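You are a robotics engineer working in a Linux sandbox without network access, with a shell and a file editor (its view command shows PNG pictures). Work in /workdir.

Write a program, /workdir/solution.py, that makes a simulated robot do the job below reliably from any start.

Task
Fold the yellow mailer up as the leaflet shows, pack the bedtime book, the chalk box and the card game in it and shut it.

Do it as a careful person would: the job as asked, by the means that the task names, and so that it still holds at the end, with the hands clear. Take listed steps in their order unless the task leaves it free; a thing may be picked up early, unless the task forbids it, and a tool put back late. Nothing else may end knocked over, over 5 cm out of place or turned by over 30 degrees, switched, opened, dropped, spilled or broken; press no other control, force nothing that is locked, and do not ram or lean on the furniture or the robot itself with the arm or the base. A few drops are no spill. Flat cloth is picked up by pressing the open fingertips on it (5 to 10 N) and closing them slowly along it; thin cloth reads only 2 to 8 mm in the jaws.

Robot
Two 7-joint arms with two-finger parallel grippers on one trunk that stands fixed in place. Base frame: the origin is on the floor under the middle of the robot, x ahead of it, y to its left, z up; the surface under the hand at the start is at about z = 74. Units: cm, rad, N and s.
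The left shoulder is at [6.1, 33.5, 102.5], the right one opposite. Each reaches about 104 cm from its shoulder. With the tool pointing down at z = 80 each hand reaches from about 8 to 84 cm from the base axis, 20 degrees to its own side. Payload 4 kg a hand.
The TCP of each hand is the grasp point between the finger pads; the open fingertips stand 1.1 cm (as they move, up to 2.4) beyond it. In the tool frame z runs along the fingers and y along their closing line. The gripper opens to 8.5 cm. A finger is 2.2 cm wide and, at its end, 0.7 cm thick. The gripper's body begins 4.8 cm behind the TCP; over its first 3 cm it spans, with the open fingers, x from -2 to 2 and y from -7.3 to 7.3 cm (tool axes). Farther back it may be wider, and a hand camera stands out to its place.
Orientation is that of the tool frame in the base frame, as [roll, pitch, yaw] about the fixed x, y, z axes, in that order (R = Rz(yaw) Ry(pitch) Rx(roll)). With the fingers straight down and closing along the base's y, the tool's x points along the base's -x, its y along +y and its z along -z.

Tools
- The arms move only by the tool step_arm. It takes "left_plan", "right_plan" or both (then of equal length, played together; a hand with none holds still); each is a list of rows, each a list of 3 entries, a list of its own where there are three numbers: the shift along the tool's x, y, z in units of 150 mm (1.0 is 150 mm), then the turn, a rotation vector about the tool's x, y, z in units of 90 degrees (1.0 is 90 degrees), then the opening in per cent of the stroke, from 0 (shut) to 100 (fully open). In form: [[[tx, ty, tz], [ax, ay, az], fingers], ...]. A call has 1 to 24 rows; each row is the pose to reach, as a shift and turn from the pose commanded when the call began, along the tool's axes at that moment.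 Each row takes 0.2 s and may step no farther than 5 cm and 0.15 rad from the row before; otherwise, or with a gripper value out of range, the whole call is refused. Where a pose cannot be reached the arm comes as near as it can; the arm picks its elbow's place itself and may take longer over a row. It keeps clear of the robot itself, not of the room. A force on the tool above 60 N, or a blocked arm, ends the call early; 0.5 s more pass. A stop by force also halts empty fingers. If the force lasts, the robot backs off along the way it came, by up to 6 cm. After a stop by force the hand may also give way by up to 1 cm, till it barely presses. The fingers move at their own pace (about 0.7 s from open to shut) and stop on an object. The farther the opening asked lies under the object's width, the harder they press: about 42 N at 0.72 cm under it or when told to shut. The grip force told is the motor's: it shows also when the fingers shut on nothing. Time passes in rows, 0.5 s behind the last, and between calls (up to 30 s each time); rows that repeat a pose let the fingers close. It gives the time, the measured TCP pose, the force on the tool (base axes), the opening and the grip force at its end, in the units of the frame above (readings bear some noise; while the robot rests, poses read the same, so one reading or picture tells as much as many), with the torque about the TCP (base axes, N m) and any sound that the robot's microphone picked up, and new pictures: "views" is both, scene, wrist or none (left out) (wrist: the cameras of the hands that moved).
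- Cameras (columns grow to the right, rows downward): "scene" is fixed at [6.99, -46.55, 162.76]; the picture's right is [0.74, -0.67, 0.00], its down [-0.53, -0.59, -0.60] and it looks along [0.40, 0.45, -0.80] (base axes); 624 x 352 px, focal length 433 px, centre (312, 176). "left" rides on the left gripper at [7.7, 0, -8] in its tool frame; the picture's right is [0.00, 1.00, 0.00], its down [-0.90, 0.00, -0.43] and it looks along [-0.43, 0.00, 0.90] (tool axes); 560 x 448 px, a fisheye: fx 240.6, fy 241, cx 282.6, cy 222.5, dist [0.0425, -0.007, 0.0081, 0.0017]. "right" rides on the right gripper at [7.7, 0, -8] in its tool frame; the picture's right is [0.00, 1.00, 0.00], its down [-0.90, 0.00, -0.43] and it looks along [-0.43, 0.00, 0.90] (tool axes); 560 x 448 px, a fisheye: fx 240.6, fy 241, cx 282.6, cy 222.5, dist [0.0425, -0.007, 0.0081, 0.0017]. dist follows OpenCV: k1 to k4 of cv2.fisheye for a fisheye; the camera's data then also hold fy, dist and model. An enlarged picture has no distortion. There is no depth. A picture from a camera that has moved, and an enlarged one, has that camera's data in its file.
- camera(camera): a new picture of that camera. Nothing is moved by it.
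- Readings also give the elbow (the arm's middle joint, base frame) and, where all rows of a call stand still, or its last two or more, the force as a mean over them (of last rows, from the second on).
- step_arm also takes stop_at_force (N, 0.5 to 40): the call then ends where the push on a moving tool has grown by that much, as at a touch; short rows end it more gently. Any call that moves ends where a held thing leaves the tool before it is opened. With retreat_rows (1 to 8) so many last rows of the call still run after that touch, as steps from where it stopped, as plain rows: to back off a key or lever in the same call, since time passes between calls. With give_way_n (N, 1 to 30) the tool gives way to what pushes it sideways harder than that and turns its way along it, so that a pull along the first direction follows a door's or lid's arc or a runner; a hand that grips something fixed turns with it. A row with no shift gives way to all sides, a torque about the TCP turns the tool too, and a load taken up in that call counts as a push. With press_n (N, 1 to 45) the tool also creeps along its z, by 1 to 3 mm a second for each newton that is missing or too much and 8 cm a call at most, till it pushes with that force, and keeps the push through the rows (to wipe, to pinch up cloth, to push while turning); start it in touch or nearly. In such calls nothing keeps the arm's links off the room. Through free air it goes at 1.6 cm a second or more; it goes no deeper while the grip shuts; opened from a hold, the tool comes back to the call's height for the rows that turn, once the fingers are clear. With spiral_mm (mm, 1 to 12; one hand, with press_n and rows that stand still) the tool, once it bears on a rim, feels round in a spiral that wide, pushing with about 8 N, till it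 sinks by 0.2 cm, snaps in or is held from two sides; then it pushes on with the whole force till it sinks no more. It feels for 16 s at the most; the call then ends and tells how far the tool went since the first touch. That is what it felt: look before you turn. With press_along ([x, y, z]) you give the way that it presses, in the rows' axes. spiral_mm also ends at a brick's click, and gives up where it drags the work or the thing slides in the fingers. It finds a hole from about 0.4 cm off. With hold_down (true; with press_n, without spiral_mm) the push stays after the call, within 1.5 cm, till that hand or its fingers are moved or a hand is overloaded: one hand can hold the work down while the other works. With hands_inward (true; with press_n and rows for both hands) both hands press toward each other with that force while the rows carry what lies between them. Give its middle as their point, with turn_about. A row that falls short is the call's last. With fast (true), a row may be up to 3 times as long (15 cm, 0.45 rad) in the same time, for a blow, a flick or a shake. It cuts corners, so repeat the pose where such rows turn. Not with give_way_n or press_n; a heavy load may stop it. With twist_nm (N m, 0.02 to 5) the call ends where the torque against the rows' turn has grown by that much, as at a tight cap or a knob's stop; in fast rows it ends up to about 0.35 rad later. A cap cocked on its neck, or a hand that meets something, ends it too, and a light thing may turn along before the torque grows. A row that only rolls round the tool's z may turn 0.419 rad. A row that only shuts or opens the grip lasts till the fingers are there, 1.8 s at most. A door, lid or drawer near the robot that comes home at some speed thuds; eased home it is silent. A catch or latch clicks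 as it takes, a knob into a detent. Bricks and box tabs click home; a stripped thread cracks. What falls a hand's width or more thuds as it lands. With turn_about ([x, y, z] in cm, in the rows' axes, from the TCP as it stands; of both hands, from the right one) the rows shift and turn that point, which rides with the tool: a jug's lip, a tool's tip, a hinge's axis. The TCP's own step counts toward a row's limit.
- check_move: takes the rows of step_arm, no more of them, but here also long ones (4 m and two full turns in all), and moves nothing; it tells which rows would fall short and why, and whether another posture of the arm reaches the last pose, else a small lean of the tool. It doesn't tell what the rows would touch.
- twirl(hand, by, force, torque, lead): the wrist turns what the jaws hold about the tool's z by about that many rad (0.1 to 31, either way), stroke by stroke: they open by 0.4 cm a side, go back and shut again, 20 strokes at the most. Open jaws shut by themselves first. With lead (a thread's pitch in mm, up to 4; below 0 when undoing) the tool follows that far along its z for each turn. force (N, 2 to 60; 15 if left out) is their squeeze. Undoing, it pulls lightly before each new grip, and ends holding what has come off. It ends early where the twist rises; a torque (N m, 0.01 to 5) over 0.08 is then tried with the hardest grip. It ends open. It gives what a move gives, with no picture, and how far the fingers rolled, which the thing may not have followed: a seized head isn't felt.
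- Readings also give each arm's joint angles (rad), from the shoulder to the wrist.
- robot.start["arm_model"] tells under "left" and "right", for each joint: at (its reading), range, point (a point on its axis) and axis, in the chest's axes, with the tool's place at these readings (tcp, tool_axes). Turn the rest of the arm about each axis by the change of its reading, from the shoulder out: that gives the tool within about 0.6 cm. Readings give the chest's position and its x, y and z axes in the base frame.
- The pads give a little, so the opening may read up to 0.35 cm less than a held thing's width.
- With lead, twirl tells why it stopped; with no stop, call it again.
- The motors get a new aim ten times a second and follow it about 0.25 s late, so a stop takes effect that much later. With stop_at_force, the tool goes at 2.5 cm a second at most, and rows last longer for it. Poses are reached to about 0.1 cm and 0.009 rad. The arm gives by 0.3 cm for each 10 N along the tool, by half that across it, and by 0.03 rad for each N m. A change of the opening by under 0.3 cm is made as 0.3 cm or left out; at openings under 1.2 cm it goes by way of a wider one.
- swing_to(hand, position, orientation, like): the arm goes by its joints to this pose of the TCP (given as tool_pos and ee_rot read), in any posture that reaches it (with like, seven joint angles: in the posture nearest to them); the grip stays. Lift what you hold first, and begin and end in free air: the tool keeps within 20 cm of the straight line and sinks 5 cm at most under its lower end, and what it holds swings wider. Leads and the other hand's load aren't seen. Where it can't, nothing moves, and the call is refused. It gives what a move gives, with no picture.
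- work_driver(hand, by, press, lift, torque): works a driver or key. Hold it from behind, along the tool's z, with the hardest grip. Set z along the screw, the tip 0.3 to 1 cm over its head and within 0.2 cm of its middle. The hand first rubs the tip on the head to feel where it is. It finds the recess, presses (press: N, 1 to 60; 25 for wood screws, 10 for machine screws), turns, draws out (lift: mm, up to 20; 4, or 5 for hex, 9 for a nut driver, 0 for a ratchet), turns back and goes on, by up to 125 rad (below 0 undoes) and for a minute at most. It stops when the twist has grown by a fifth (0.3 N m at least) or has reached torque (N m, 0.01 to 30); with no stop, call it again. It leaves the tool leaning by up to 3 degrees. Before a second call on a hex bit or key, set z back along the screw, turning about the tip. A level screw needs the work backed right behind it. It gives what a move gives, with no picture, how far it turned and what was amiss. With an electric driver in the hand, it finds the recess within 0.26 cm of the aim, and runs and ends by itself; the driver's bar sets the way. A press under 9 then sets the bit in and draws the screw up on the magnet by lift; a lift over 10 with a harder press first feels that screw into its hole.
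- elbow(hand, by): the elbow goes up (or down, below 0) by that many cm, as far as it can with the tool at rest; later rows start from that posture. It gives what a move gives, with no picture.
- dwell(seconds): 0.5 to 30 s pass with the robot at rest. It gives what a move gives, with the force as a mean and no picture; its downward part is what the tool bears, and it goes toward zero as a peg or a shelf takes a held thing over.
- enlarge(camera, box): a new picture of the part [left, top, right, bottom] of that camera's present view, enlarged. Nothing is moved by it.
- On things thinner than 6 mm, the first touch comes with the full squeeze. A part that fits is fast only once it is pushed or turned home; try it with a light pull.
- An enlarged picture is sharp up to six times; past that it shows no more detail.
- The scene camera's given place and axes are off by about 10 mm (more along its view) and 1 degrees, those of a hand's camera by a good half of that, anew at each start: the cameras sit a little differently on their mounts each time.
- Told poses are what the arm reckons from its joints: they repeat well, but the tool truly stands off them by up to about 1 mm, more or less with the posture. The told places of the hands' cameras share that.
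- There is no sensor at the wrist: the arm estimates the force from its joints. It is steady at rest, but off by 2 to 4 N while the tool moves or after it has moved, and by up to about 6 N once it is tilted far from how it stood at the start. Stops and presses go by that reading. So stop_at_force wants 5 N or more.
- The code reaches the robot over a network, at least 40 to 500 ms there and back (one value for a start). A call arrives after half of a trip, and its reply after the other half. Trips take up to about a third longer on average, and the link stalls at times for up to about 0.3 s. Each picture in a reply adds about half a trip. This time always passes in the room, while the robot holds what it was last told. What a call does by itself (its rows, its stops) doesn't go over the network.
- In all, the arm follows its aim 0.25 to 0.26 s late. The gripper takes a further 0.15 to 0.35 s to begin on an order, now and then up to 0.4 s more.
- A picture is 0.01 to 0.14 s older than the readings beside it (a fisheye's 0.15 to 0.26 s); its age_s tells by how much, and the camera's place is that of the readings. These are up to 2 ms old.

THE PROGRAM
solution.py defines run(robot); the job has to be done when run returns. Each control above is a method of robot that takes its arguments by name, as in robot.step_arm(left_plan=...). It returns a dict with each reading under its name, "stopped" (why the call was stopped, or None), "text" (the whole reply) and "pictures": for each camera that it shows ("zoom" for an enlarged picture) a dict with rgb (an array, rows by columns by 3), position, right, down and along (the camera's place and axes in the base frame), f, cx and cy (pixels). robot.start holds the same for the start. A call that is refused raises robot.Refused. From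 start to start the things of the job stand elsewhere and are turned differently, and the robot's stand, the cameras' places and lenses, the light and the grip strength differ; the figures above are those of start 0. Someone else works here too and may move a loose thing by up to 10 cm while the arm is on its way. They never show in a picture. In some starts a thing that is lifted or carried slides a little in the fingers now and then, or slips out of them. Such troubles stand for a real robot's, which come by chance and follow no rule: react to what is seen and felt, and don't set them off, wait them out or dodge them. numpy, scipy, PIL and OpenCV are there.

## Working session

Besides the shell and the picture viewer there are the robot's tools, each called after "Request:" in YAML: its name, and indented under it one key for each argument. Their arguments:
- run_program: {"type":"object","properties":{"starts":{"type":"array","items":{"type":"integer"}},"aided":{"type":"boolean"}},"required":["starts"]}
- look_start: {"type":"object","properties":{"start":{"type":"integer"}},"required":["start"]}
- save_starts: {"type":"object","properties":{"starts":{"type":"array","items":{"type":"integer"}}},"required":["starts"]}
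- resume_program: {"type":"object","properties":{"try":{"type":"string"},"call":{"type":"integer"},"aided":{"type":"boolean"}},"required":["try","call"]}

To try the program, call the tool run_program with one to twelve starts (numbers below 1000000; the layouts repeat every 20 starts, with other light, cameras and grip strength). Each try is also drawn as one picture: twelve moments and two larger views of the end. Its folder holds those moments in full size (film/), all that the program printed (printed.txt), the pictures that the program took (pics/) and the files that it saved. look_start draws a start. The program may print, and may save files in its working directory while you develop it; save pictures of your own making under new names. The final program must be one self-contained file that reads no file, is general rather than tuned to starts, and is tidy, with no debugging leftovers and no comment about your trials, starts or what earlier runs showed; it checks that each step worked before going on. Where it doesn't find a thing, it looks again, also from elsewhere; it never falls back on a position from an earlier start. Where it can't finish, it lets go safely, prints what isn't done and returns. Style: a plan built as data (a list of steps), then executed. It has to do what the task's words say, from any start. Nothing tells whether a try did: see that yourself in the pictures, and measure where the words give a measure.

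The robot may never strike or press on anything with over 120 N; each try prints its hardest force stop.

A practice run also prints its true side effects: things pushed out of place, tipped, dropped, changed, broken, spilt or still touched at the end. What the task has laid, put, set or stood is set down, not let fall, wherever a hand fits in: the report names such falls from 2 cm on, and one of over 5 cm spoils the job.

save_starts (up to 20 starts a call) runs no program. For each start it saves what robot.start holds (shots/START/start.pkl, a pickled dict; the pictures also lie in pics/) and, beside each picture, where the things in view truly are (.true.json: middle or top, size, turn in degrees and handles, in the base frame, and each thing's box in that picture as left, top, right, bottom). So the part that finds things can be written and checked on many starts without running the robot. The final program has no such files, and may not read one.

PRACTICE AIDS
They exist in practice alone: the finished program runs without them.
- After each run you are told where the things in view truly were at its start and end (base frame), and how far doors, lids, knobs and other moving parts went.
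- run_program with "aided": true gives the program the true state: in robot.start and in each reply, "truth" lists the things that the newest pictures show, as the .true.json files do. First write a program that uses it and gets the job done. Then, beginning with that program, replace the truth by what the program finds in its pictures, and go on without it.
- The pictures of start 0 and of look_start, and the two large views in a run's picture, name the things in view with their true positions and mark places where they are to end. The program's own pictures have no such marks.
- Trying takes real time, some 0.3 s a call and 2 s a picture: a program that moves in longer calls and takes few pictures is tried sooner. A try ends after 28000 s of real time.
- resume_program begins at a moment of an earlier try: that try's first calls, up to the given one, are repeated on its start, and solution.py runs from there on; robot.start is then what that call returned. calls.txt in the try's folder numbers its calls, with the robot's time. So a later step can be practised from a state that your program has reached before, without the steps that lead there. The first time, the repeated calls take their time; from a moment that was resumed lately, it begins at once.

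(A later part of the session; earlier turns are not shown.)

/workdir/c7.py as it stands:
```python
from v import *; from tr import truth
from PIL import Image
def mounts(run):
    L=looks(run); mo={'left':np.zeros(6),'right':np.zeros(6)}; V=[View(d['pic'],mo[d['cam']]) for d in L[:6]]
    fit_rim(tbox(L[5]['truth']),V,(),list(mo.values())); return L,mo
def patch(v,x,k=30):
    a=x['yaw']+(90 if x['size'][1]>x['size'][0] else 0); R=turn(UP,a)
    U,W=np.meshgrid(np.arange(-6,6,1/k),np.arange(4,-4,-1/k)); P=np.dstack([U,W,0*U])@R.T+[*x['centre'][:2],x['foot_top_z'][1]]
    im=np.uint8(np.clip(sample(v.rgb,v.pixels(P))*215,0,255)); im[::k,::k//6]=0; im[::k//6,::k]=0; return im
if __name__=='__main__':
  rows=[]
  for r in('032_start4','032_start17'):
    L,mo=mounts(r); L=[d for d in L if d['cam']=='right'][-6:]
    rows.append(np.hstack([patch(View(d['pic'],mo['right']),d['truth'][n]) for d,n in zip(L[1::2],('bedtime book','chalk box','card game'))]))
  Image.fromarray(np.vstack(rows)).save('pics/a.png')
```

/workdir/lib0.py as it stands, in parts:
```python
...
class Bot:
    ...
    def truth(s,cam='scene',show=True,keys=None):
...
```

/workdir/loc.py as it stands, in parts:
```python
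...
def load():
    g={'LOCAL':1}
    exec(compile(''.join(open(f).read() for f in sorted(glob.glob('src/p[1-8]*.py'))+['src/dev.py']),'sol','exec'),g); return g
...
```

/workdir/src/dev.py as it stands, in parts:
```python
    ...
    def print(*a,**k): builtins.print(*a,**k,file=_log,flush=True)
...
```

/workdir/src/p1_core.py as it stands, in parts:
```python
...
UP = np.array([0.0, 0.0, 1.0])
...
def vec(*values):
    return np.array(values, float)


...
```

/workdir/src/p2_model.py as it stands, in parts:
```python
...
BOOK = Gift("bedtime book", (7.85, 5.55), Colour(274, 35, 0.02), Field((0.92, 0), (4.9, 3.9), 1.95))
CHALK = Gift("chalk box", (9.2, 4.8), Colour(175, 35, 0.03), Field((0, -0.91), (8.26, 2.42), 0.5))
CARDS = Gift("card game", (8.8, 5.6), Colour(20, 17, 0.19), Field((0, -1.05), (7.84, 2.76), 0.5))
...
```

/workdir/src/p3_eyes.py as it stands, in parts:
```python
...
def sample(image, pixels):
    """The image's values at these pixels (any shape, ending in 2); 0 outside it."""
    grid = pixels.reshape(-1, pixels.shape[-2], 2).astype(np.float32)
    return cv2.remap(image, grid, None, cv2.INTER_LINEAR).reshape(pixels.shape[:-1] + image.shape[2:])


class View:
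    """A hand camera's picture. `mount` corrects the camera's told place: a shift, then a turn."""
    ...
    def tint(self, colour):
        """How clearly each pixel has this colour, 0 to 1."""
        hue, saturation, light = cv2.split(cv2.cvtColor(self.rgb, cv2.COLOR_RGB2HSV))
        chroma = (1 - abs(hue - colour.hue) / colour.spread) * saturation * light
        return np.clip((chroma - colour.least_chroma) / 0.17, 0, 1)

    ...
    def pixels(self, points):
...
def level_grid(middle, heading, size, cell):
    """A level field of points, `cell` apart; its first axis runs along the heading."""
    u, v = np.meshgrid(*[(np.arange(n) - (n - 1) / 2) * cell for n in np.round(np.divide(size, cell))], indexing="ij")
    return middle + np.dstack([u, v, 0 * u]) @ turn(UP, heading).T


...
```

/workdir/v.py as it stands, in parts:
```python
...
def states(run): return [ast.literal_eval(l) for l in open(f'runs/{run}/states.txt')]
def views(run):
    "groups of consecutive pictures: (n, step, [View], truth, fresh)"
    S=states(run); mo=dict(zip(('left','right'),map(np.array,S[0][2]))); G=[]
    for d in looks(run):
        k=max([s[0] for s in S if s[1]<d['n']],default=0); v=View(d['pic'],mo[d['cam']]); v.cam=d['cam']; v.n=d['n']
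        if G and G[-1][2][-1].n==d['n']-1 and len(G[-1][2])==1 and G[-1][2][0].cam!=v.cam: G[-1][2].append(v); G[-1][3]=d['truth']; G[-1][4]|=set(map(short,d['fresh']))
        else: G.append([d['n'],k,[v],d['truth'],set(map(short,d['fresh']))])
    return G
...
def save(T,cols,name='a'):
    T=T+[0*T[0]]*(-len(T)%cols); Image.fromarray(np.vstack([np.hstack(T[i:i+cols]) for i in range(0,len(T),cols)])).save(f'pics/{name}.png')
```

```bash
cd /workdir && awk '/^STEP 11/,/^STEP 15/' runs/041_start11/log.txt | cut -c1-220
```

```text
STEP 11 bring the mailer within both hands' reach
[195] slide:6 t516 R[0 3 3] g0.3 e131 (47.6 20.5 0.1 0 t0)   
[196] slide:7 t517 L[ 3  1 -1] g8.5 e131 (47.6 20.5 0.1 0 t0)   
LOOK1 (47.5 20.4 -0.3) q0.95 err [-0.09, -0.07] -0.3 
STEP 12 pack the bedtime book
[198] let_go:1 t520 R[1 2 1] g3.5 e131 (47.5 20.5 0.0 1 t0)   
[199] let_go:2 t524 R[0 2 1] g8.5 e141 (47.5 20.5 0.0 1 t0)   
LOOK2 (47.6 20.4 0.4) q0.97 err [0.07, -0.14] -0.6 
[202] seek:2 t528 R[1 2 0] g8.5 e139 (47.5 20.5 0.0 1 t0)   
GIFT bedt 0.65 [ 65. -15.  76.] 258 err [-0.  -0.1 -0.1]
[204] pick_up:11 t531 R[0 0 0] g8.5 e128 (47.5 20.5 0.0 1 t0)   
GIFT bedt 0.89 [ 65.1 -15.1  76. ] 258 err [ 0.1 -0.2 -0.1]
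[206] pick_up:11 t534 R[0 2 0] g8.5 e125 (47.5 20.5 0.0 1 t0)  bedt[63.2, -13.5, 75.3] y169 t0  
GIFT bedt 0.89 [ 62.6 -13.3  75.9] 259 err [-0.  -0.2 -0.2]
[208] pick_up:17 t536 R[1 1 0] g7.5 e126 (47.5 20.5 0.0 1 t0)  bedt[62.6, -13.1, 75.3] y169 t0  
[209] pick_up:18 t539 R[0 1 1] g7.6 e125 (47.5 20.5 0.0 1 t0)  !["stopped in row 7 (right hand): the force on the tool changed by as much as was asked; the commanded pose now lies on the row's line, as far along as the t
pack the bedtime book: stopped in row 7 (right hand): the force on the tool changed by as much as was asked; the commanded pose now lies on the row's line, as far along as the tool got
[210] clear_hands:7 t540 R[ 1  2 -1] g8.5 e125 (47.5 20.5 0.0 1 t0)   
[211] clear_hands:8 t542 R[ 1  2 -1] g8.5 e130 (47.5 20.5 0.0 1 t0)   
[212] recover:5 t545 L[2 2 0] g8.5 e132 R[2 4 0] g8.5 e141 (47.5 20.5 0.0 1 t0)   
LOOK2 (47.5 20.4 0.4) q0.97 err [0.05, -0.14] -0.6 
[215] seek:2 t548 R[1 1 0] g8.5 e140 (47.5 20.5 0.0 1 t0)   
GIFT bedt 0.72 [ 62.6 -13.1  76. ] 260 err [ 0.  -0.  -0.1]
[217] pick_up:11 t551 R[ 0  1 -1] g8.5 e130 (47.5 20.5 0.0 1 t0)   
GIFT bedt 0.85 [ 62.6 -13.2  76. ] 259 err [ 0.  -0.1 -0.1]
[219] pick_up:11 t554 R[1 1 0] g8.5 e127 (47.5 20.5 0.0 1 t0)   
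GIFT bedt 0.89 [ 62.6 -13.3  75.9] 259 err [ 0.  -0.2 -0.2]
[221] pick_up:17 t556 R[1 1 1] g7.5 e127 (47.5 20.5 0.0 1 t0)   
[222] pick_up:18 t558 R[-1  1 13] g7.7 e125 (47.5 20.5 0.0 1 t0)   
[223] pick_up:19 t561 R[0 1 2] g5.0 e126 (47.5 20.5 0.0 1 t0)  bedt[63.4, -13.0, 75.3] y169 t0 !['stopped in row 1 (right hand): the held thing left the tool; the commanded pose is now the measured one'] 
[224] pick_up:19 t563 L[ 1  2 -1] g8.5 e132 (47.5 20.5 0.0 1 t0)   
[225] pick_up:19 t565 R[ 0  3 18] g5.2 e126 (47.5 20.5 0.0 1 t0)   
pack the bedtime book: the jaws have not got the bedtime book
[226] clear_hands:7 t567 R[0 1 2] g7.4 e126 (47.5 20.5 0.0 1 t0)  bedt[64.9, -13.6, 75.3] y169 t0 chal[56.0, -13.2, 75.3] y80 t0  
[227] clear_hands:8 t569 R[ 2  1 -1] g7.3 e130 (47.5 20.5 0.0 1 t0)   
[228] recover:5 t571 L[ 2  1 -1] g8.5 e132 R[ 2  0 -1] g8.5 e141 (47.5 20.5 0.0 1 t0)   
LOOK2 (47.6 20.4 0.4) q0.96 err [0.07, -0.13] -0.6 
[231] seek:2 t575 R[ 1  1 -1] g8.5 e139 (47.5 20.5 0.0 1 t0)   
GIFT bedt 0.67 [ 64.8 -13.6  76. ] 258 err [-0.1 -0.  -0.1]
[233] pick_up:11 t579 R[0 3 0] g8.5 e128 (47.5 20.5 0.0 1 t0)   
GIFT bedt 0.87 [ 64.8 -13.8  76. ] 259 err [-0.1 -0.2 -0.1]
[235] pick_up:11 t582 R[ 1  1 -1] g8.5 e125 (47.5 20.5 0.0 1 t0)   
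GIFT bedt 0.88 [ 64.8 -13.9  75.9] 259 err [-0.1 -0.3 -0.2]
[237] pick_up:17 t584 R[0 1 0] g7.6 e125 (47.5 20.5 0.0 1 t0)   
[238] pick_up:18 t587 R[2 0 9] g7.3 e124 (47.5 20.5 0.0 1 t0)   
[239] pick_up:19 t589 R[ 1  1 17] g5.6 e124 (47.5 20.5 0.0 1 t0)  bedt[65.0, -13.3, 75.3] y168 t1 chal[55.6, -12.9, 75.3] y80 t0 card[47.4, -11.2, 75.3] y79 t0 gift[56.0, -12.8, 74.5] y79 t0  
[240] pick_up:22 t593 R[1 1 0] g5.6 e132 (47.5 20.5 0.0 1 t0)  bedt[47.4, -5.7, 78.4] y-90 t1 chal[55.0, -13.0, 75.3] y80 t0 card[46.9, -11.3, 75.3] y79 t0 gift[55.4, -12.9, 74.5] y79 t0  
LOOK1 (47.6 20.4 0.3) q0.95 err [0.05, -0.06] -0.7 
[242] set_down:4 t595 R[ 0  1 -1] g5.6 e132 (47.5 20.5 0.0 1 t0)  bedt[47.5, 2.3, 84.4] y-90 t1  
[243] set_down:6 t598 R[ 1  1 -1] g5.6 e122 (47.5 20.5 0.0 1 t0)  bedt[47.4, 20.3, 84.4] y-90 t1  
LOOK1 (47.5 20.5 0.4) q0.95 err [0.03, -0.04] -0.6 
GIFT bedt 0.87 [47.6 20.2 85. ] 0 err [ 0.2  0.  -0.2]
[246] set_down:13 t601 R[ 0  1 -1] g5.6 e119 (47.5 20.5 0.0 1 t0)  bedt[47.5, 20.3, 76.4] y-90 t1  
[247] set_down:14 t604 R[1 1 1] g5.6 e118 (47.6 20.5 0.0 1 t0)  bedt[47.5, 20.3, 75.2] y-90 t1 !["stopped in row 9 (right hand): the force on the tool changed by as much as was asked; the commanded pose now lies on the r
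[248] set_down:15 t605 R[1 0 1] g7.1 e118 (47.6 20.5 0.0 1 t0)   
[249] set_down:16 t607 R[ 2  1 -2] g7.1 e122 (47.6 20.5 0.0 1 t0)   
GIFT bedt 0.82 [47.7 20.3 75.4] 0 err [ 0.2  0.  -0.5]
[251] pack:4 t613 R[1 1 0] g8.5 e141 (47.6 20.5 0.0 1 t0)   
LOOK2 (47.6 20.4 0.4) q0.97 err [-0.04, -0.11] -0.6 
STEP 13 pack the chalk box
[254] seek:2 t616 R[1 1 0] g8.5 e140 (47.6 20.5 0.0 1 t0)   
GIFT chal 0.83 [ 55.1 -13.1  76. ] 80 err [ 0.1 -0.1 -0.1]
[256] pick_up:11 t619 R[1 1 0] g8.5 e135 (47.6 20.5 0.0 1 t0)   
GIFT chal 0.88 [ 55.1 -13.1  76. ] 80 err [ 0.1 -0.1 -0.1]
[258] pick_up:11 t621 R[0 1 0] g8.5 e132 (47.6 20.5 0.0 1 t0)   
GIFT chal 0.87 [ 55.  -13.2  75.9] 80 err [ 0.  -0.2 -0.2]
[260] pick_up:17 t624 R[ 2  2 -2] g6.8 e132 (47.6 20.5 0.0 1 t0)   
[261] pick_up:18 t626 R[2 2 1] g6.8 e130 (47.6 20.5 0.0 1 t0)   
[262] pick_up:19 t628 R[1 2 1] g4.8 e130 (47.6 20.5 0.0 1 t0)   
[263] pick_up:22 t632 R[ 2  0 -2] g4.8 e132 (47.6 20.5 0.0 1 t0)  chal[48.0, -5.5, 79.2] y-180 t0  
LOOK1 (47.5 20.4 0.2) q0.96 err [-0.05, -0.06] -0.8 
[265] set_down:4 t635 R[ 1  1 -2] g4.8 e132 (47.6 20.5 0.0 1 t0)  chal[47.9, 2.4, 85.1] y-180 t0  
[266] set_down:6 t637 R[ 1  1 -2] g4.8 e121 (47.6 20.5 0.0 1 t0)  chal[47.9, 20.4, 85.0] y-180 t0  
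LOOK1 (47.5 20.5 0.3) q0.93 err [-0.06, -0.04] -0.7 
GIFT chal 0.78 [47.7 20.4 85.9] 180 err [-0.2 -0.   0. ]
[269] set_down:13 t640 R[ 1  0 -1] g4.8 e119 (47.6 20.5 0.0 1 t0)  chal[48.2, 20.4, 78.7] y-180 t0  
[270] set_down:14 t643 R[1 0 5] g4.8 e118 (47.6 20.5 0.0 1 t0)  chal[48.1, 20.5, 76.7] y-180 t0  
[271] set_down:15 t645 R[1 1 0] g6.3 e118 (47.6 20.5 0.0 1 t0)   
[272] set_down:16 t646 R[1 1 0] g6.3 e121 (47.6 20.5 0.0 1 t0)   
GIFT chal 0.84 [48.2 20.5 77.4] 180 err [ 0.1  0.  -0.1]
[274] pack:4 t652 R[1 2 1] g8.5 e140 (47.6 20.5 0.0 1 t0)   
LOOK2 (47.6 20.4 0.3) q0.96 err [-0.04, -0.14] -0.7 
STEP 14 pack the card game
[277] seek:2 t656 R[ 0  2 -2] g8.5 e139 (47.6 20.5 0.0 1 t0)   
GIFT card 0.59 [ 46.9 -11.4  76. ] 79 err [ 0.  -0.1 -0.1]
[279] pick_up:11 t659 R[ 0  0 -1] g8.5 e138 (47.6 20.5 0.0 1 t0)   
GIFT card 0.76 [ 47.  -11.4  76. ] 79 err [ 0.1 -0.1 -0.1]
[281] pick_up:11 t661 R[0 1 1] g8.5 e135 (47.6 20.5 0.0 1 t0)   
GIFT card 0.58 [47.3 -7.7 69. ] 175 err [ 0.4  3.6 -7.1]
[283] pick_up:17 t666 R[-4 12 34] g8.5 e131 (47.6 20.5 0.0 1 t0)  card[45.1, -8.7, 75.3] y75 t0  
[284] pick_up:18 t667 R[-1  0  7] g8.2 e131 (47.6 20.5 0.0 1 t0)  !["stopped in row 4 (right hand): the force on the tool changed by as much as was asked; the commanded pose now lies on the row's line, as far along as th
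pack the card game: stopped in row 4 (right hand): the force on the tool changed by as much as was asked; the commanded pose now lies on the row's line, as far along as the tool got
[285] clear_hands:7 t669 R[-2  5 14] g8.2 e131 (47.6 20.5 0.0 1 t0)  card[45.2, -9.1, 75.3] y75 t0  
[286] clear_hands:8 t671 R[ 0  2 -2] g8.5 e136 (47.6 20.5 0.0 1 t0)  card[44.9, -11.0, 75.3] y74 t0  
[287] recover:5 t675 L[ 1  3 -2] g8.5 e132 R[1 2 1] g8.5 e137 (47.6 20.5 0.0 1 t0)   
LOOK2 (47.6 20.3 0.4) q0.96 err [-0.03, -0.16] -0.6 
[290] seek:2 t678 R[2 1 0] g8.5 e138 (47.6 20.5 0.0 1 t0)   
GIFT card 0.60 [ 41.9 -10.1  76. ] 253 err [-3.   0.9 -0.1]
[292] pick_up:11 t682 R[2 1 0] g8.5 e138 (47.6 20.5 0.0 1 t0)   
GIFT card 0.77 [ 44.9 -11.2  76. ] 74 err [ 0.  -0.2 -0.1]
[294] pick_up:11 t684 R[0 2 0] g8.5 e134 (47.6 20.5 0.0 1 t0)   
GIFT card 0.73 [ 45.  -10.6  76.6] 74 err [0.1 0.4 0.5]
[296] pick_up:17 t686 R[1 0 1] g7.6 e134 (47.6 20.5 0.0 1 t0)   
[297] pick_up:18 t688 R[2 0 1] g7.6 e132 (47.6 20.5 0.0 1 t0)   
[298] pick_up:19 t690 R[0 1 0] g5.6 e133 (47.6 20.5 0.0 1 t0)   
[299] pick_up:22 t695 R[ 1  0 -1] g5.6 e127 (47.6 20.5 0.0 1 t0)  card[48.6, -5.6, 78.3] y-180 t0  
LOOK1 (47.5 20.4 0.2) q0.95 err [-0.05, -0.05] -0.8 
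[301] set_down:4 t697 R[ 1  1 -2] g5.6 e128 (47.6 20.5 0.0 1 t0)  card[48.5, 2.5, 84.4] y-179 t0  
[302] set_down:6 t699 R[1 1 0] g5.6 e119 (47.6 20.5 0.0 1 t0)  card[48.4, 20.3, 84.2] y-180 t0  
LOOK1 (47.6 20.5 0.3) q0.95 err [-0.05, -0.02] -0.7 
GIFT card None [48.3, 20.4, 84.3]
[305] set_down:13 t702 R[1 0 0] g5.6 e117 (47.6 20.5 0.0 1 t0)  card[48.3, 20.4, 79.4] y-180 t0  
[306] set_down:14 t705 R[1 2 0] g5.6 e116 (47.6 20.5 0.0 1 t0)  card[48.3, 20.4, 78.3] y-180 t0 !["stopped in row 10 (right hand): the force on the tool changed by as much as was asked; the commanded pose now lies on the
[307] set_down:15 t706 R[ 0  2 -1] g7.1 e116 (47.6 20.5 0.0 1 t0)   
[308] set_down:16 t708 R[2 1 0] g7.1 e119 (47.6 20.5 0.0 1 t0)   
GIFT card 0.69 [48.3 20.4 78.7] 180 err [ 0.  -0.  -0.4]
[310] pack:4 t714 R[1 2 2] g8.5 e134 (47.6 20.5 0.0 1 t0)   
LOOK2 (47.6 20.3 0.4) q0.96 err [-0.03, -0.16] -0.6 
STEP 15 fold the tuck flap
```

```bash
cd /workdir && grep -n -i -B6 -A12 "card\[" runs/033_start17/log.txt | tail -40 | cut -c1-260; cat runs/033_start17/printed.txt | tail -5; head -c 1500 runs/041_start13/calls.txt
```

```text
1 1.4 s step_arm
2 1.6 s camera
3 1.9 s camera
4 4.4 s step_arm
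5 4.6 s camera
6 4.9 s camera
7 8.1 s step_arm
8 8.3 s camera
9 8.6 s camera
10 9.4 s camera
11 9.7 s camera
12 13.3 s step_arm
13 17.2 s step_arm
14 18.3 s step_arm
15 21.0 s step_arm
16 21.2 s camera
17 21.5 s camera
18 21.9 s camera
19 22.3 s camera
20 26.9 s step_arm
21 27.1 s camera
22 32.4 s step_arm
23 35.5 s step_arm
24 39.2 s dwell
25 40.7 s step_arm
26 44.1 s step_arm
27 48.2 s step_arm
28 51.8 s dwell
29 53.5 s step_arm
30 55.1 s step_arm
31 56.0 s step_arm
32 58.6 s step_arm
33 63.5 s step_arm
34 73.2 s dwell
35 78.5 s step_arm
36 79.9 s step_arm
37 81.5 s step_arm
38 84.7 s step_arm
39 84.9 s camera
40 85.2 s camera
41 90.0 s step_arm
42 90.2 s camera
43 96.1 s step_arm
44 97.1 s step_arm
45 99.2 s step_arm
46 102.9 s dwell
47 105.1 s step_arm
48 108.5 s step_arm
49 113.3 s step_arm
50 117.0 s dwell
51 118.6 s step_arm
52 120.8 s step_arm
53 123.6 s step_arm
54 125.1 s step_arm
55 126.6 s step_arm
56 127.5 s step_arm
57 131.1 s step_arm
58 136.7 s step_arm
59 141.6 s step_arm
60 151.2 s dwell
61 154.9 s step_arm
62 156.3 s step_arm
63 159.2 s step_arm
64 162.2 s step_arm
65 162.4 s camera
66 162.7 s camera
67 165.3 s step_arm
68 165.5 s camera
69 168.1 s step_arm
70 169.8 s step_arm
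71 170.0 s camera
72 173.2 s step_arm
73 177.3 s step_arm
74 184.0 s dwell
75 188.0 s step_arm
76 188.1 s camera
77 191.5 s step_arm
78 196.3 s step_arm
79 203.0 s dwell
80 206.8 s step_arm
81 207.0 s camera
82 208.8 s st
```

```bash
cd /workdir && cat c9.py; cat lk.py; awk '/^STEP 2 /,/^STEP 4 /' runs/041_start11/log.txt | cut -c1-150
```

```text
from v import *; from tr import truth
import v as M; M.GOOD_MATCH=0
for s in range(20):
    st=pickle.load(open(f'shots/{s}/start.pkl','rb')); t=truth(s); V=[View(st['pictures'][c],np.zeros(6)) for c in('left','right')]; t0=time.time()
    b=find_blank(V); tb=tbox(t); t1=time.time(); o=''
    for g in(BOOK,CHALK,CARDS):
        sp=find_gift(V[1],g,vec(55,-22,76.1),32); x=t[g.name]; o+=' %.2f %s %3d'%(sp.match,(sp.middle-x['centre'])[:2].round(1),(sp.heading-x['yaw']-(90 if g is BOOK else 0)+180)%360-180)
    print('%2d'%s,(b.origin-tb.origin)[:2].round(1),b.yaw-tb.yaw,np.array(table_limits(V,b)),o,'%.1f %.1f'%(t1-t0,time.time()-t1))
import pickle,cv2,numpy as np
def looks(run):
    out=[]
    with open(f'/workdir/runs/{run}/looks.pkl','rb') as f:
        while True:
            try: d=pickle.load(f)
            except EOFError: break
            d['pic']['rgb']=cv2.imdecode(d['pic']['rgb'],1); out.append(d)
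    return out
STEP 2 raise the front wall
[20] raise_front:12 t32 L[-2  2 29] g5.2 e115 (48.6 28.5 0.0 -1 t0)   
LOOK1 (48.6 28.3 -1.5) q0.95 err [-0.04, -0.18] -0.5 rfe -3/0
[22] lift_edge:11 t38 R[-13  -4   7] g0.0 e121 (48.6 28.5 0.0 -1 t0)   
[23] lift_edge:13 t41 R[ 0  0 -2] g0.0 e122 (49.1 28.5 0.0 0 t0)   
[24] lift_edge:14 t45 L[ 1  1 28] g5.2 e115 R[ 0  0 -2] g0.0 e122 (49.1 28.5 0.0 0 t0)   
[25] lift_edge:15 t47 R[ 2  2 -1] g0.0 e123 (49.1 28.5 0.0 0 t0)   
[26] lift_edge:11 t50 R[-4  1  4] g0.0 e122 (49.1 28.5 0.0 0 t0)   
[27] lift_edge:13 t55 R[0 1 0] g0.0 e122 (49.1 28.5 0.0 0 t0)   
[28] lift_edge:14 t58 L[ 1  1 28] g5.2 e115 R[0 1 0] g0.0 e122 (49.1 28.5 0.0 0 t0)   
[29] lift_edge:15 t60 R[ 1  0 -1] g0.0 e124 (49.1 28.5 0.0 0 t0)   
[30] raise_front:14 t62 L[ 0  1 -4] g4.9 e115 (49.0 28.5 0.1 0 t0)  !['stopped in row 5 (left hand): the held thing left the tool; the commanded pose 
[31] raise_front:14 t63 R[1 0 0] g0.0 e124 (49.0 28.5 0.1 0 t0)   
[32] raise_front:14 t65 L[-4  4 27] g5.2 e113 (49.0 28.5 0.0 0 t0)   
[33] raise_front:18 t70 R[0 2 0] g0.0 e119 (49.0 28.5 0.0 0 t0)   
[34] raise_front:19 t80 L[-3  4 27] g5.2 e113 R[-1  1  0] g0.0 e119 (49.0 28.5 0.0 0 t0)   
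[35] raise_front:20 t86 R[1 2 2] g8.5 e139 (49.0 28.5 0.0 0 t0)   
[36] raise_front:21 t87 L[ 1 -1 -2] g4.9 e116 (49.0 28.5 0.1 0 t0)  !['stopped in row 5 (left hand): the held thing left the tool; the commanded pose 
[37] raise_front:21 t89 R[0 3 1] g8.5 e139 (49.0 28.5 0.1 0 t0)   
[38] raise_front:21 t92 L[ 0  1 -4] g8.5 e125 (49.0 28.5 0.1 0 t0)   
LOOK2 (49.0 28.3 -0.4) q0.98 err [0.01, -0.19] -0.4 
raise the front wall: the fold stands at -1 degrees
[41] recover:5 t94 L[ 0  2 -3] g8.5 e125 R[0 2 2] g8.5 e138 (49.0 28.5 0.1 0 t0)   
LOOK2 (49.0 28.3 -0.4) q0.98 err [0.04, -0.2] -0.4 
[44] raise_front:12 t100 L[-4  4 30] g5.2 e115 (49.0 28.5 0.0 0 t0)   
LOOK1 (49.0 28.3 -0.5) q0.95 err [-0.01, -0.19] -0.5 rfe -8/0
[46] lift_edge:11 t106 R[-13  -2   6] g0.0 e121 (49.0 28.5 0.0 0 t0)   
[47] lift_edge:13 t109 R[-12   0  -1] g0.0 e122 (49.3 28.5 0.0 0 t0) f=20  
[48] lift_edge:14 t113 L[ 0  4 30] g5.2 e115 R[-12  -2   0] g0.0 e122 (49.3 28.5 0.0 0 t0)   
[49] lift_edge:15 t116 R[ 0  0 -1] g0.0 e123 (49.3 28.5 0.0 0 t0) f=7  
[50] lift_edge:11 t119 R[-11  -3   7] g0.0 e122 (49.3 28.5 0.0 0 t0)   
[51] lift_edge:13 t123 R[-8  1  4] g0.0 e122 (49.3 28.5 0.0 0 t0) f=55  
[52] lift_edge:14 t127 L[ 0  4 30] g5.2 e115 R[-7  1  4] g0.0 e123 (49.3 28.5 0.0 0 t0)   
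[53] lift_edge:15 t130 R[1 1 0] g0.0 e124 (49.3 28.5 0.0 0 t0) f=28  
[54] raise_front:14 t132 L[ 1  0 -1] g4.9 e115 (49.3 28.5 0.1 0 t0)  !['stopped in row 5 (left hand): the held thing left the tool; the commanded pose
[55] raise_front:14 t133 R[0 0 0] g0.0 e124 (49.3 28.5 0.1 0 t0)   
[56] raise_front:14 t136 L[-3  2 28] g5.1 e113 (49.3 28.5 0.0 0 t0)   
[57] raise_front:18 t141 R[-9 -6 19] g0.0 e119 (49.3 28.5 0.0 0 t0) f=146 rfe=-23 lfe=-23  
[58] raise_front:19 t151 L[-3  2 28] g5.1 e113 R[-1  1  7] g0.0 e119 (49.3 28.4 0.0 0 t0) f=155 rfe=-60 lfe=-60  
[59] raise_front:20 t156 R[-1  2  2] g8.5 e139 (49.3 28.4 0.0 0 t0) f=92 lfe=-32  
[60] raise_front:21 t157 L[ 0  1 -3] g5.0 e115 (49.3 28.5 0.1 0 t0)  !['stopped in row 4 (left hand): the held thing left the tool; the commanded pose
[61] raise_front:21 t159 R[-1  3  1] g8.5 e139 (49.3 28.5 0.1 0 t0)   
[62] raise_front:21 t162 L[ 3  1 -3] g8.5 e125 (49.3 28.5 0.1 0 t0) rfe=-32  
LOOK2 (49.3 28.3 0.1) q0.98 err [-0.02, -0.18] 0.1 
STEP 3 raise the back wall
[65] raise_back:12 t168 L[-2  4 27] g5.2 e114 (49.3 28.5 0.0 0 t0)   
LOOK1 (49.3 28.3 0.2) q0.96 err [0.0, -0.22] 0.2 lbe -19/0 rbe -5/0
[67] lift_edge:11 t174 R[-1 -6  6] g0.0 e115 (49.3 28.4 0.0 0 t0)   
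[68] lift_edge:11 t175 R[ -3 -13   6] g0.0 e114 (49.3 28.5 0.0 1 t0)   
[69] lift_edge:13 t178 R[ -1 -14   5] g0.0 e114 (49.4 28.5 0.0 1 t0) rbe=21  
[70] lift_edge:14 t182 L[-2  4 28] g5.2 e114 R[ -1 -13   5] g0.0 e114 (49.4 28.5 0.0 1 t0)   
[71] lift_edge:15 t184 R[0 0 0] g0.0 e118 (49.4 28.5 0.0 1 t0) rbe=7  
[72] lift_edge:11 t188 R[ -5 -16   8] g0.0 e115 (49.4 28.5 0.0 1 t0)   
[73] lift_edge:13 t192 R[ 0  0 -1] g0.0 e113 (49.4 28.5 0.0 1 t0) rbe=65  
[74] lift_edge:14 t196 L[-2  6 28] g5.2 e114 R[ 0 -1  0] g0.0 e113 (49.4 28.5 0.0 1 t0)   
[75] lift_edge:15 t198 R[0 0 1] g0.0 e118 (49.4 28.5 0.0 1 t0) rbe=34  
[76] raise_back:15 t199 R[0 1 0] g3.5 e119 (49.4 28.5 0.0 1 t0)   
[77] raise_back:16 t202 R[0 0 1] g3.5 e107 (49.4 28.5 0.0 1 t0)   
[78] raise_back:17 t204 R[-2  3  4] g0.3 e108 (49.4 28.5 0.0 1 t0) rbe=54  
[79] raise_back:18 t206 L[ 2  1 -3] g4.9 e116 (49.6 28.4 0.1 1 t0)  !['stopped in row 5 (left hand): the held thing left the tool; the commanded pose 
[80] raise_back:18 t207 R[0 0 5] g0.3 e107 (49.7 28.5 0.1 0 t0)   
[81] raise_back:18 t211 L[-5  1 31] g8.6 e111 (49.7 28.5 0.1 0 t0)   
[82] raise_back:25 t217 R[2 1 1] g0.3 e105 (49.5 28.5 0.3 0 t1) rbe=4 b=83  
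[83] raise_back:25 t222 R[ 3 -7 17] g0.6 e126 (48.9 28.3 0.1 -2 t0) rbe=-51 lbe=-25 b=148  
[84] raise_back:26 t232 L[-4  0 30] g8.6 e111 R[ 2 -6 16] g0.6 e126 (48.9 28.3 0.2 -2 t1) lt=2 rbe=-52 lo=-3 lbe=-35 b=150 f=88  
[85] raise_back:27 t235 R[0 0 1] g0.3 e105 (49.4 28.4 0.5 -1 t0) rbe=-3 lbe=-17 b=96  
[86] let_go:1 t237 R[0 1 1] g3.5 e105 (49.4 28.4 0.1 -1 t0) lt=0 rbe=-15 lo=0 b=90  
[87] let_go:2 t240 R[1 1 1] g8.5 e138 (49.4 28.4 0.1 -1 t0) b=88  
[88] raise_back:29 t244 L[ 1  2 -2] g8.5 e125 (49.4 28.5 0.0 -1 t0)   
LOOK2 (49.4 28.3 -0.7) q0.96 err [0.03, -0.23] 0.3 
STEP 4 fold in the left back ear
```

```bash
cd /workdir && cat c10.py; cat > g1.py <<'E'
from v import *
T=[]
for run,ns in(('041_start11',(278,280,282,291,295,304)),):
    for n,k,V,t,f in views(run):
        for v in V:
            if v.n in ns: T+=[v.picture['rgb'],np.uint8(np.dstack([v.tint(CARDS.colour)*255]*3))]
save([cv2.resize(t,None,fx=.8,fy=.8) for t in T],4)
E
python3 g1.py; ls runs/033_start17; tail -30 runs/033_start17/log.txt | cut -c1-250
```

```text
from c7 import *
import v as M; M.GOOD_MATCH=0
for r in(4,7,12,17):
    L,mo=mounts('032_start%d'%r); L=[d for d in L if d['cam']=='right'][-7:]
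    for k,near in((0,None),(1,12),(2,3)):
        o=''
        for i,g in enumerate((BOOK,CHALK,CARDS)):
            d=L[k and k+2*i]; x=d['truth'][g.name]; c=vec(*x['centre'][:2],76.1); v=View(d['pic'],mo['right'])
            sp=find_gift(v,g,c+(1,1,-.3),near,0.8*(k==2)) if k else find_gift(v,g,vec(55,-22,76.1),32)
            o+=' | %.2f %s %.1f'%(sp.match,((sp.middle-c)@turn(UP,sp.heading)),(sp.heading-x['yaw']-(90 if g is BOOK else 0)+180)%360-180)
        print(r,k,o)
calls.txt
film
film.png
log.txt
looks.pkl
pics
printed.txt
solution.py
LOOK (43.4 26.8 -1.0) f=90 b=89 lfe=90 lbe=90 lo=90 lt=90 li=89 rfe=90 rbe=90 rw=-11 ro=90 rt=80 ri=99
STEP overtray []
[144] overtray:1 t327 R[0 2 1] g8.5 e139 (43.4 26.8 0.0 -1 t0)   
LOOK (43.4 26.8 -1.0) f=90 b=89 lfe=90 lbe=90 lo=90 lt=90 li=89 rfe=90 rbe=90 rw=-11 ro=90 rt=80 ri=99
STEP pack [0]
[148] pack:6 t332 R[-2  1  1] g7.6 e137 (43.4 26.8 0.0 -1 t0)   
[149] pack:7 t333 R[-1  1  1] g7.6 e136 (43.4 26.8 0.0 -1 t0)   
[150] pack:8 t335 R[-1  2  5] g5.6 e136 (43.4 26.8 0.0 -1 t0)   
[151] pack:11 t341 R[ 0 -1  0] g5.6 e116 (43.4 26.8 0.0 -1 t0)   
[152] pack:12 t343 R[0 1 2] g5.6 e114 (43.4 26.8 0.0 -1 t0)   
[153] pack:13 t345 R[ 0 -1  3] g5.6 e114 (43.4 26.8 0.0 -1 t0)   
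[154] pack:14 t346 R[-1  0  0] g7.1 e113 (43.4 26.8 0.0 -1 t0)   
[155] pack:15 t350 R[2 1 2] g7.6 e133 (43.4 26.8 0.0 -1 t0)   
LOOK (43.4 26.8 -1.0) f=90 b=89 lfe=90 lbe=90 lo=90 lt=90 li=89 rfe=90 rbe=90 rw=-11 ro=90 rt=80 ri=99
STEP pack [1]
[158] pack:6 t354 R[1 0 1] g6.8 e134 (43.4 26.8 0.0 -1 t0)   
[159] pack:7 t356 R[2 2 0] g6.8 e132 (43.4 26.8 0.0 -1 t0)   
[160] pack:8 t357 R[2 2 0] g4.8 e132 (43.4 26.8 0.0 -1 t0)   
[161] pack:11 t363 R[0 0 0] g4.8 e116 (43.4 26.8 0.0 -1 t0)   
[162] pack:12 t365 R[0 0 0] g4.8 e115 (43.4 26.8 0.0 -1 t0)   
[163] pack:13 t367 R[ 1 -1  4] g4.8 e114 (43.4 26.8 0.0 -1 t0)   
[164] pack:14 t368 R[0 0 1] g6.3 e114 (43.4 26.8 0.0 -1 t0)   
[165] pack:15 t372 R[2 0 0] g6.8 e133 (43.4 26.8 0.0 -1 t0)   
LOOK (43.4 26.8 -1.0) f=90 b=89 lfe=90 lbe=90 lo=90 lt=90 li=89 rfe=90 rbe=90 rw=-11 ro=90 rt=80 ri=99
STEP pack [2]
[168] pack:6 t376 R[1 1 2] g7.6 e130 (43.4 26.8 0.0 -1 t0)   
[169] pack:7 t378 R[0 0 1] g7.6 e128 (43.4 26.8 0.0 -1 t0)   
[170] pack:8 t380 R[0 0 1] g5.6 e128 (43.4 26.8 0.0 -1 t0)   
[171] pack:11 t385 R[-2  0  0] g5.2 e127 (43.4 26.8 0.0 -1 t0)  ['heard: thud', 'stopped in row 21 (right hand): the held thing left the tool; the commanded pose is now the measured one'] 
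FAIL stopped in row 21 (right hand): the held thing left the tool; the commanded pose is now the measured one
```

View /workdir/pics/a.png

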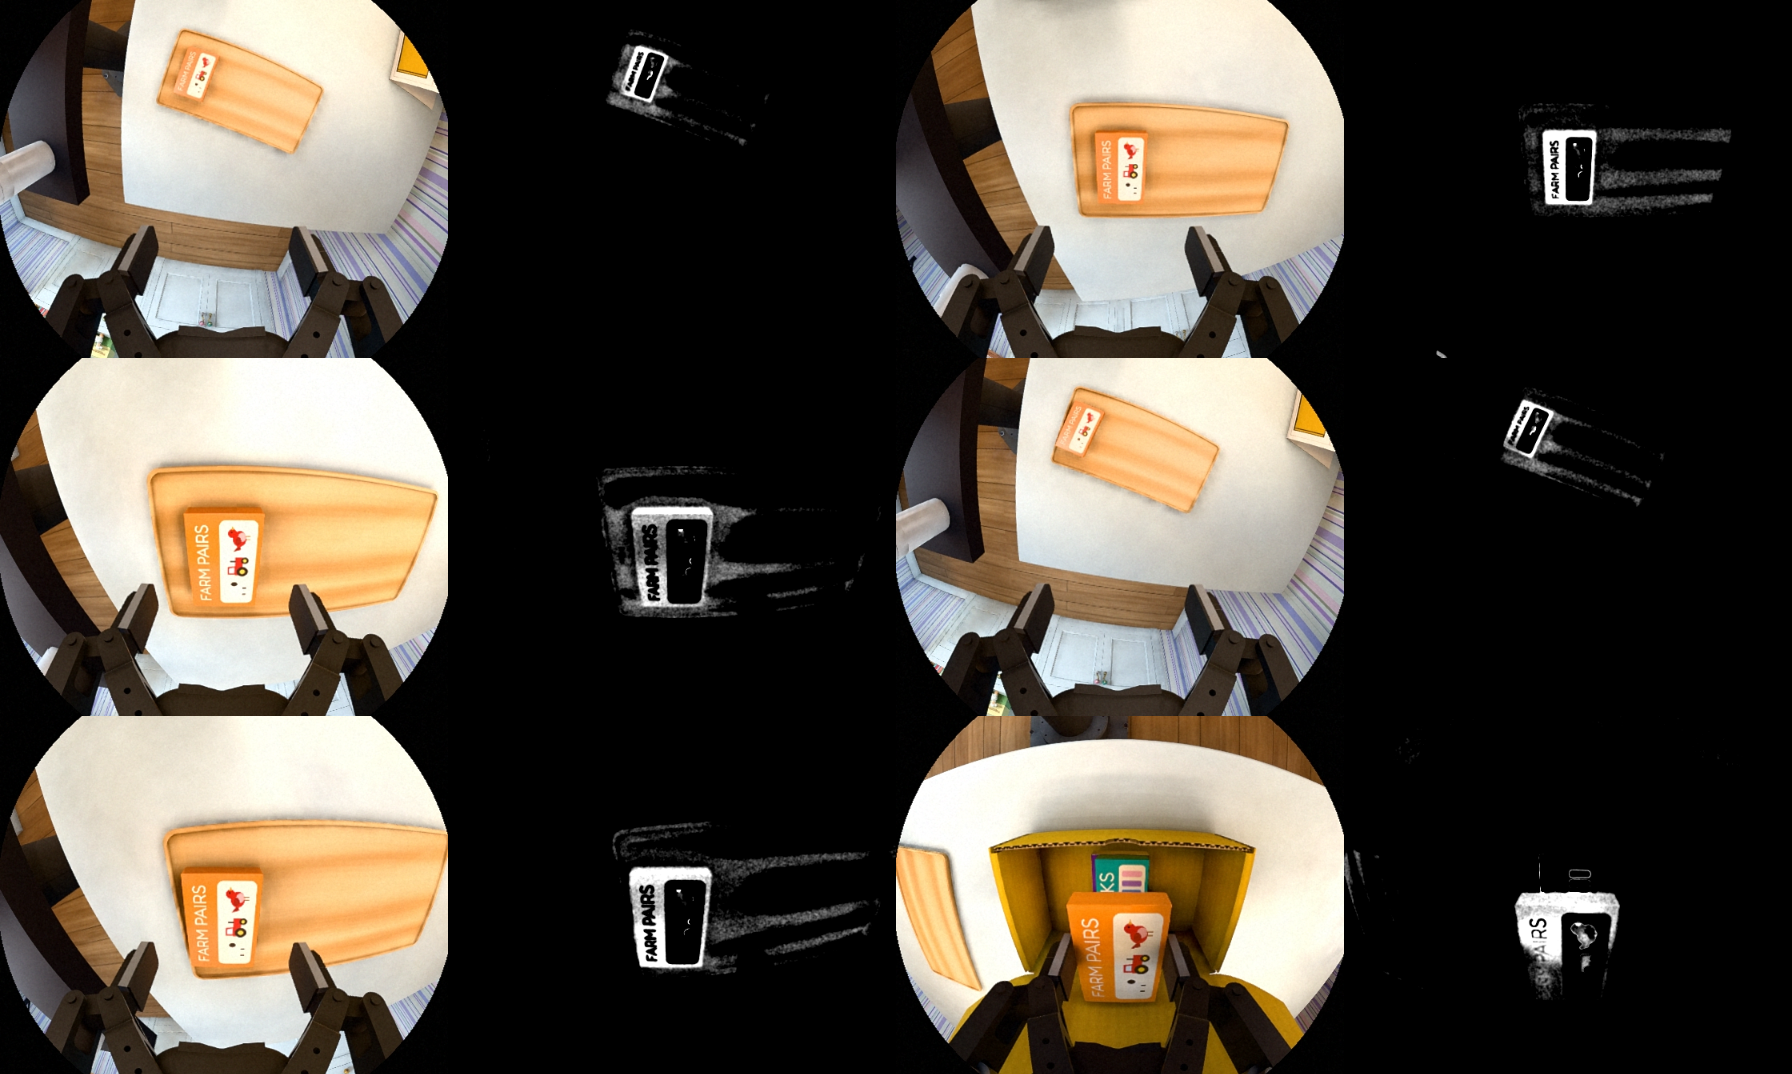

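```bash
cd /workdir && cat c7.py | head -20; cat > gd.py <<'E'
"dataset of right-camera pictures that show gifts: (tag, picture, mount, truth)"
from v import *
import os
def gift_views(runs):
    out=[]
    for run in runs:
        for n,k,V,t,f in views(run):
            for v in V:
                if v.cam=='right' and k in(12,13,14) and len(V)==1 or v.cam=='right' and k in (12,13,14) and abs(v.picture['along'][1])<.5 and v.picture['position'][2]<100:
                    g=(BOOK,CHALK,CARDS)[k-12]
                    if g.name in f: out.append((f'{run}:{v.n}',v.picture,v.mount,g.name,t[g.name]))
    return out
if __name__=='__main__':
    D=pickle.load(open('gifts.pkl','rb')) if os.path.exists('gifts.pkl') else None
    if D is None:
        from c7 import mounts; from tr import truth
        D=[]
        for r in(4,7,12,17):
            L,mo=mounts('032_start%d'%r); L=[d for d in L if d['cam']=='right'][-7:]
            for k in(0,1,2):
                for i,g in enumerate((BOOK,CHALK,CARDS)):
                    d=L[k and k+2*i]; D.append((f'032_{r}:{d["n"]}',d['pic'],mo['right'],g.name,d['truth'][g.name]))
        for s in range(20):
            st=pickle.load(open(f'shots/{s}/start.pkl','rb')); t=truth(s)
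            for g in(BOOK,CHALK,CARDS): D.append((f'shot{s}',st['pictures']['right'],np.zeros(6),g.name,t[g.name]))
    for p in sys.argv[1:]: D+=gift_views([os.path.basename(d) for d in sorted(glob.glob(f'runs/{p}*')) if os.path.exists(d+'/states.txt')])
    pickle.dump(D,open('gifts.pkl','wb')); print(len(D))
E
python3 gd.py 040 041
cat > g2.py <<'E'
from v import *
D=pickle.load(open('gifts.pkl','rb')); G={g.name:g for g in(BOOK,CHALK,CARDS)}
T=[]
for name,g in G.items():
    L=[d for d in D if d[3]==name]; L=L[::max(1,len(L)//26)][:26]
    for tag,p,m,_,x in L:
        v=View(p,m); grid=level_grid(vec(*x['centre'])+.8*UP,x['yaw']+90*(g is BOOK),(11.5,8),.08)
        T.append(np.uint8(np.clip(sample(v.rgb,v.pixels(grid))*220,0,255)))
save(T,13)
E
python3 g2.py
```

```text
from v import *; from tr import truth
from PIL import Image
def mounts(run):
    L=looks(run); mo={'left':np.zeros(6),'right':np.zeros(6)}; V=[View(d['pic'],mo[d['cam']]) for d in L[:6]]
    fit_rim(tbox(L[5]['truth']),V,(),list(mo.values())); return L,mo
def patch(v,x,k=30):
    a=x['yaw']+(90 if x['size'][1]>x['size'][0] else 0); R=turn(UP,a)
    U,W=np.meshgrid(np.arange(-6,6,1/k),np.arange(4,-4,-1/k)); P=np.dstack([U,W,0*U])@R.T+[*x['centre'][:2],x['foot_top_z'][1]]
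    im=np.uint8(np.clip(sample(v.rgb,v.pixels(P))*215,0,255)); im[::k,::k//6]=0; im[::k//6,::k]=0; return im
if __name__=='__main__':
  rows=[]
  for r in('032_start4','032_start17'):
    L,mo=mounts(r); L=[d for d in L if d['cam']=='right'][-6:]
    rows.append(np.hstack([patch(View(d['pic'],mo['right']),d['truth'][n]) for d,n in zip(L[1::2],('bedtime book','chalk box','card game'))]))
  Image.fromarray(np.vstack(rows)).save('pics/a.png')
135
```

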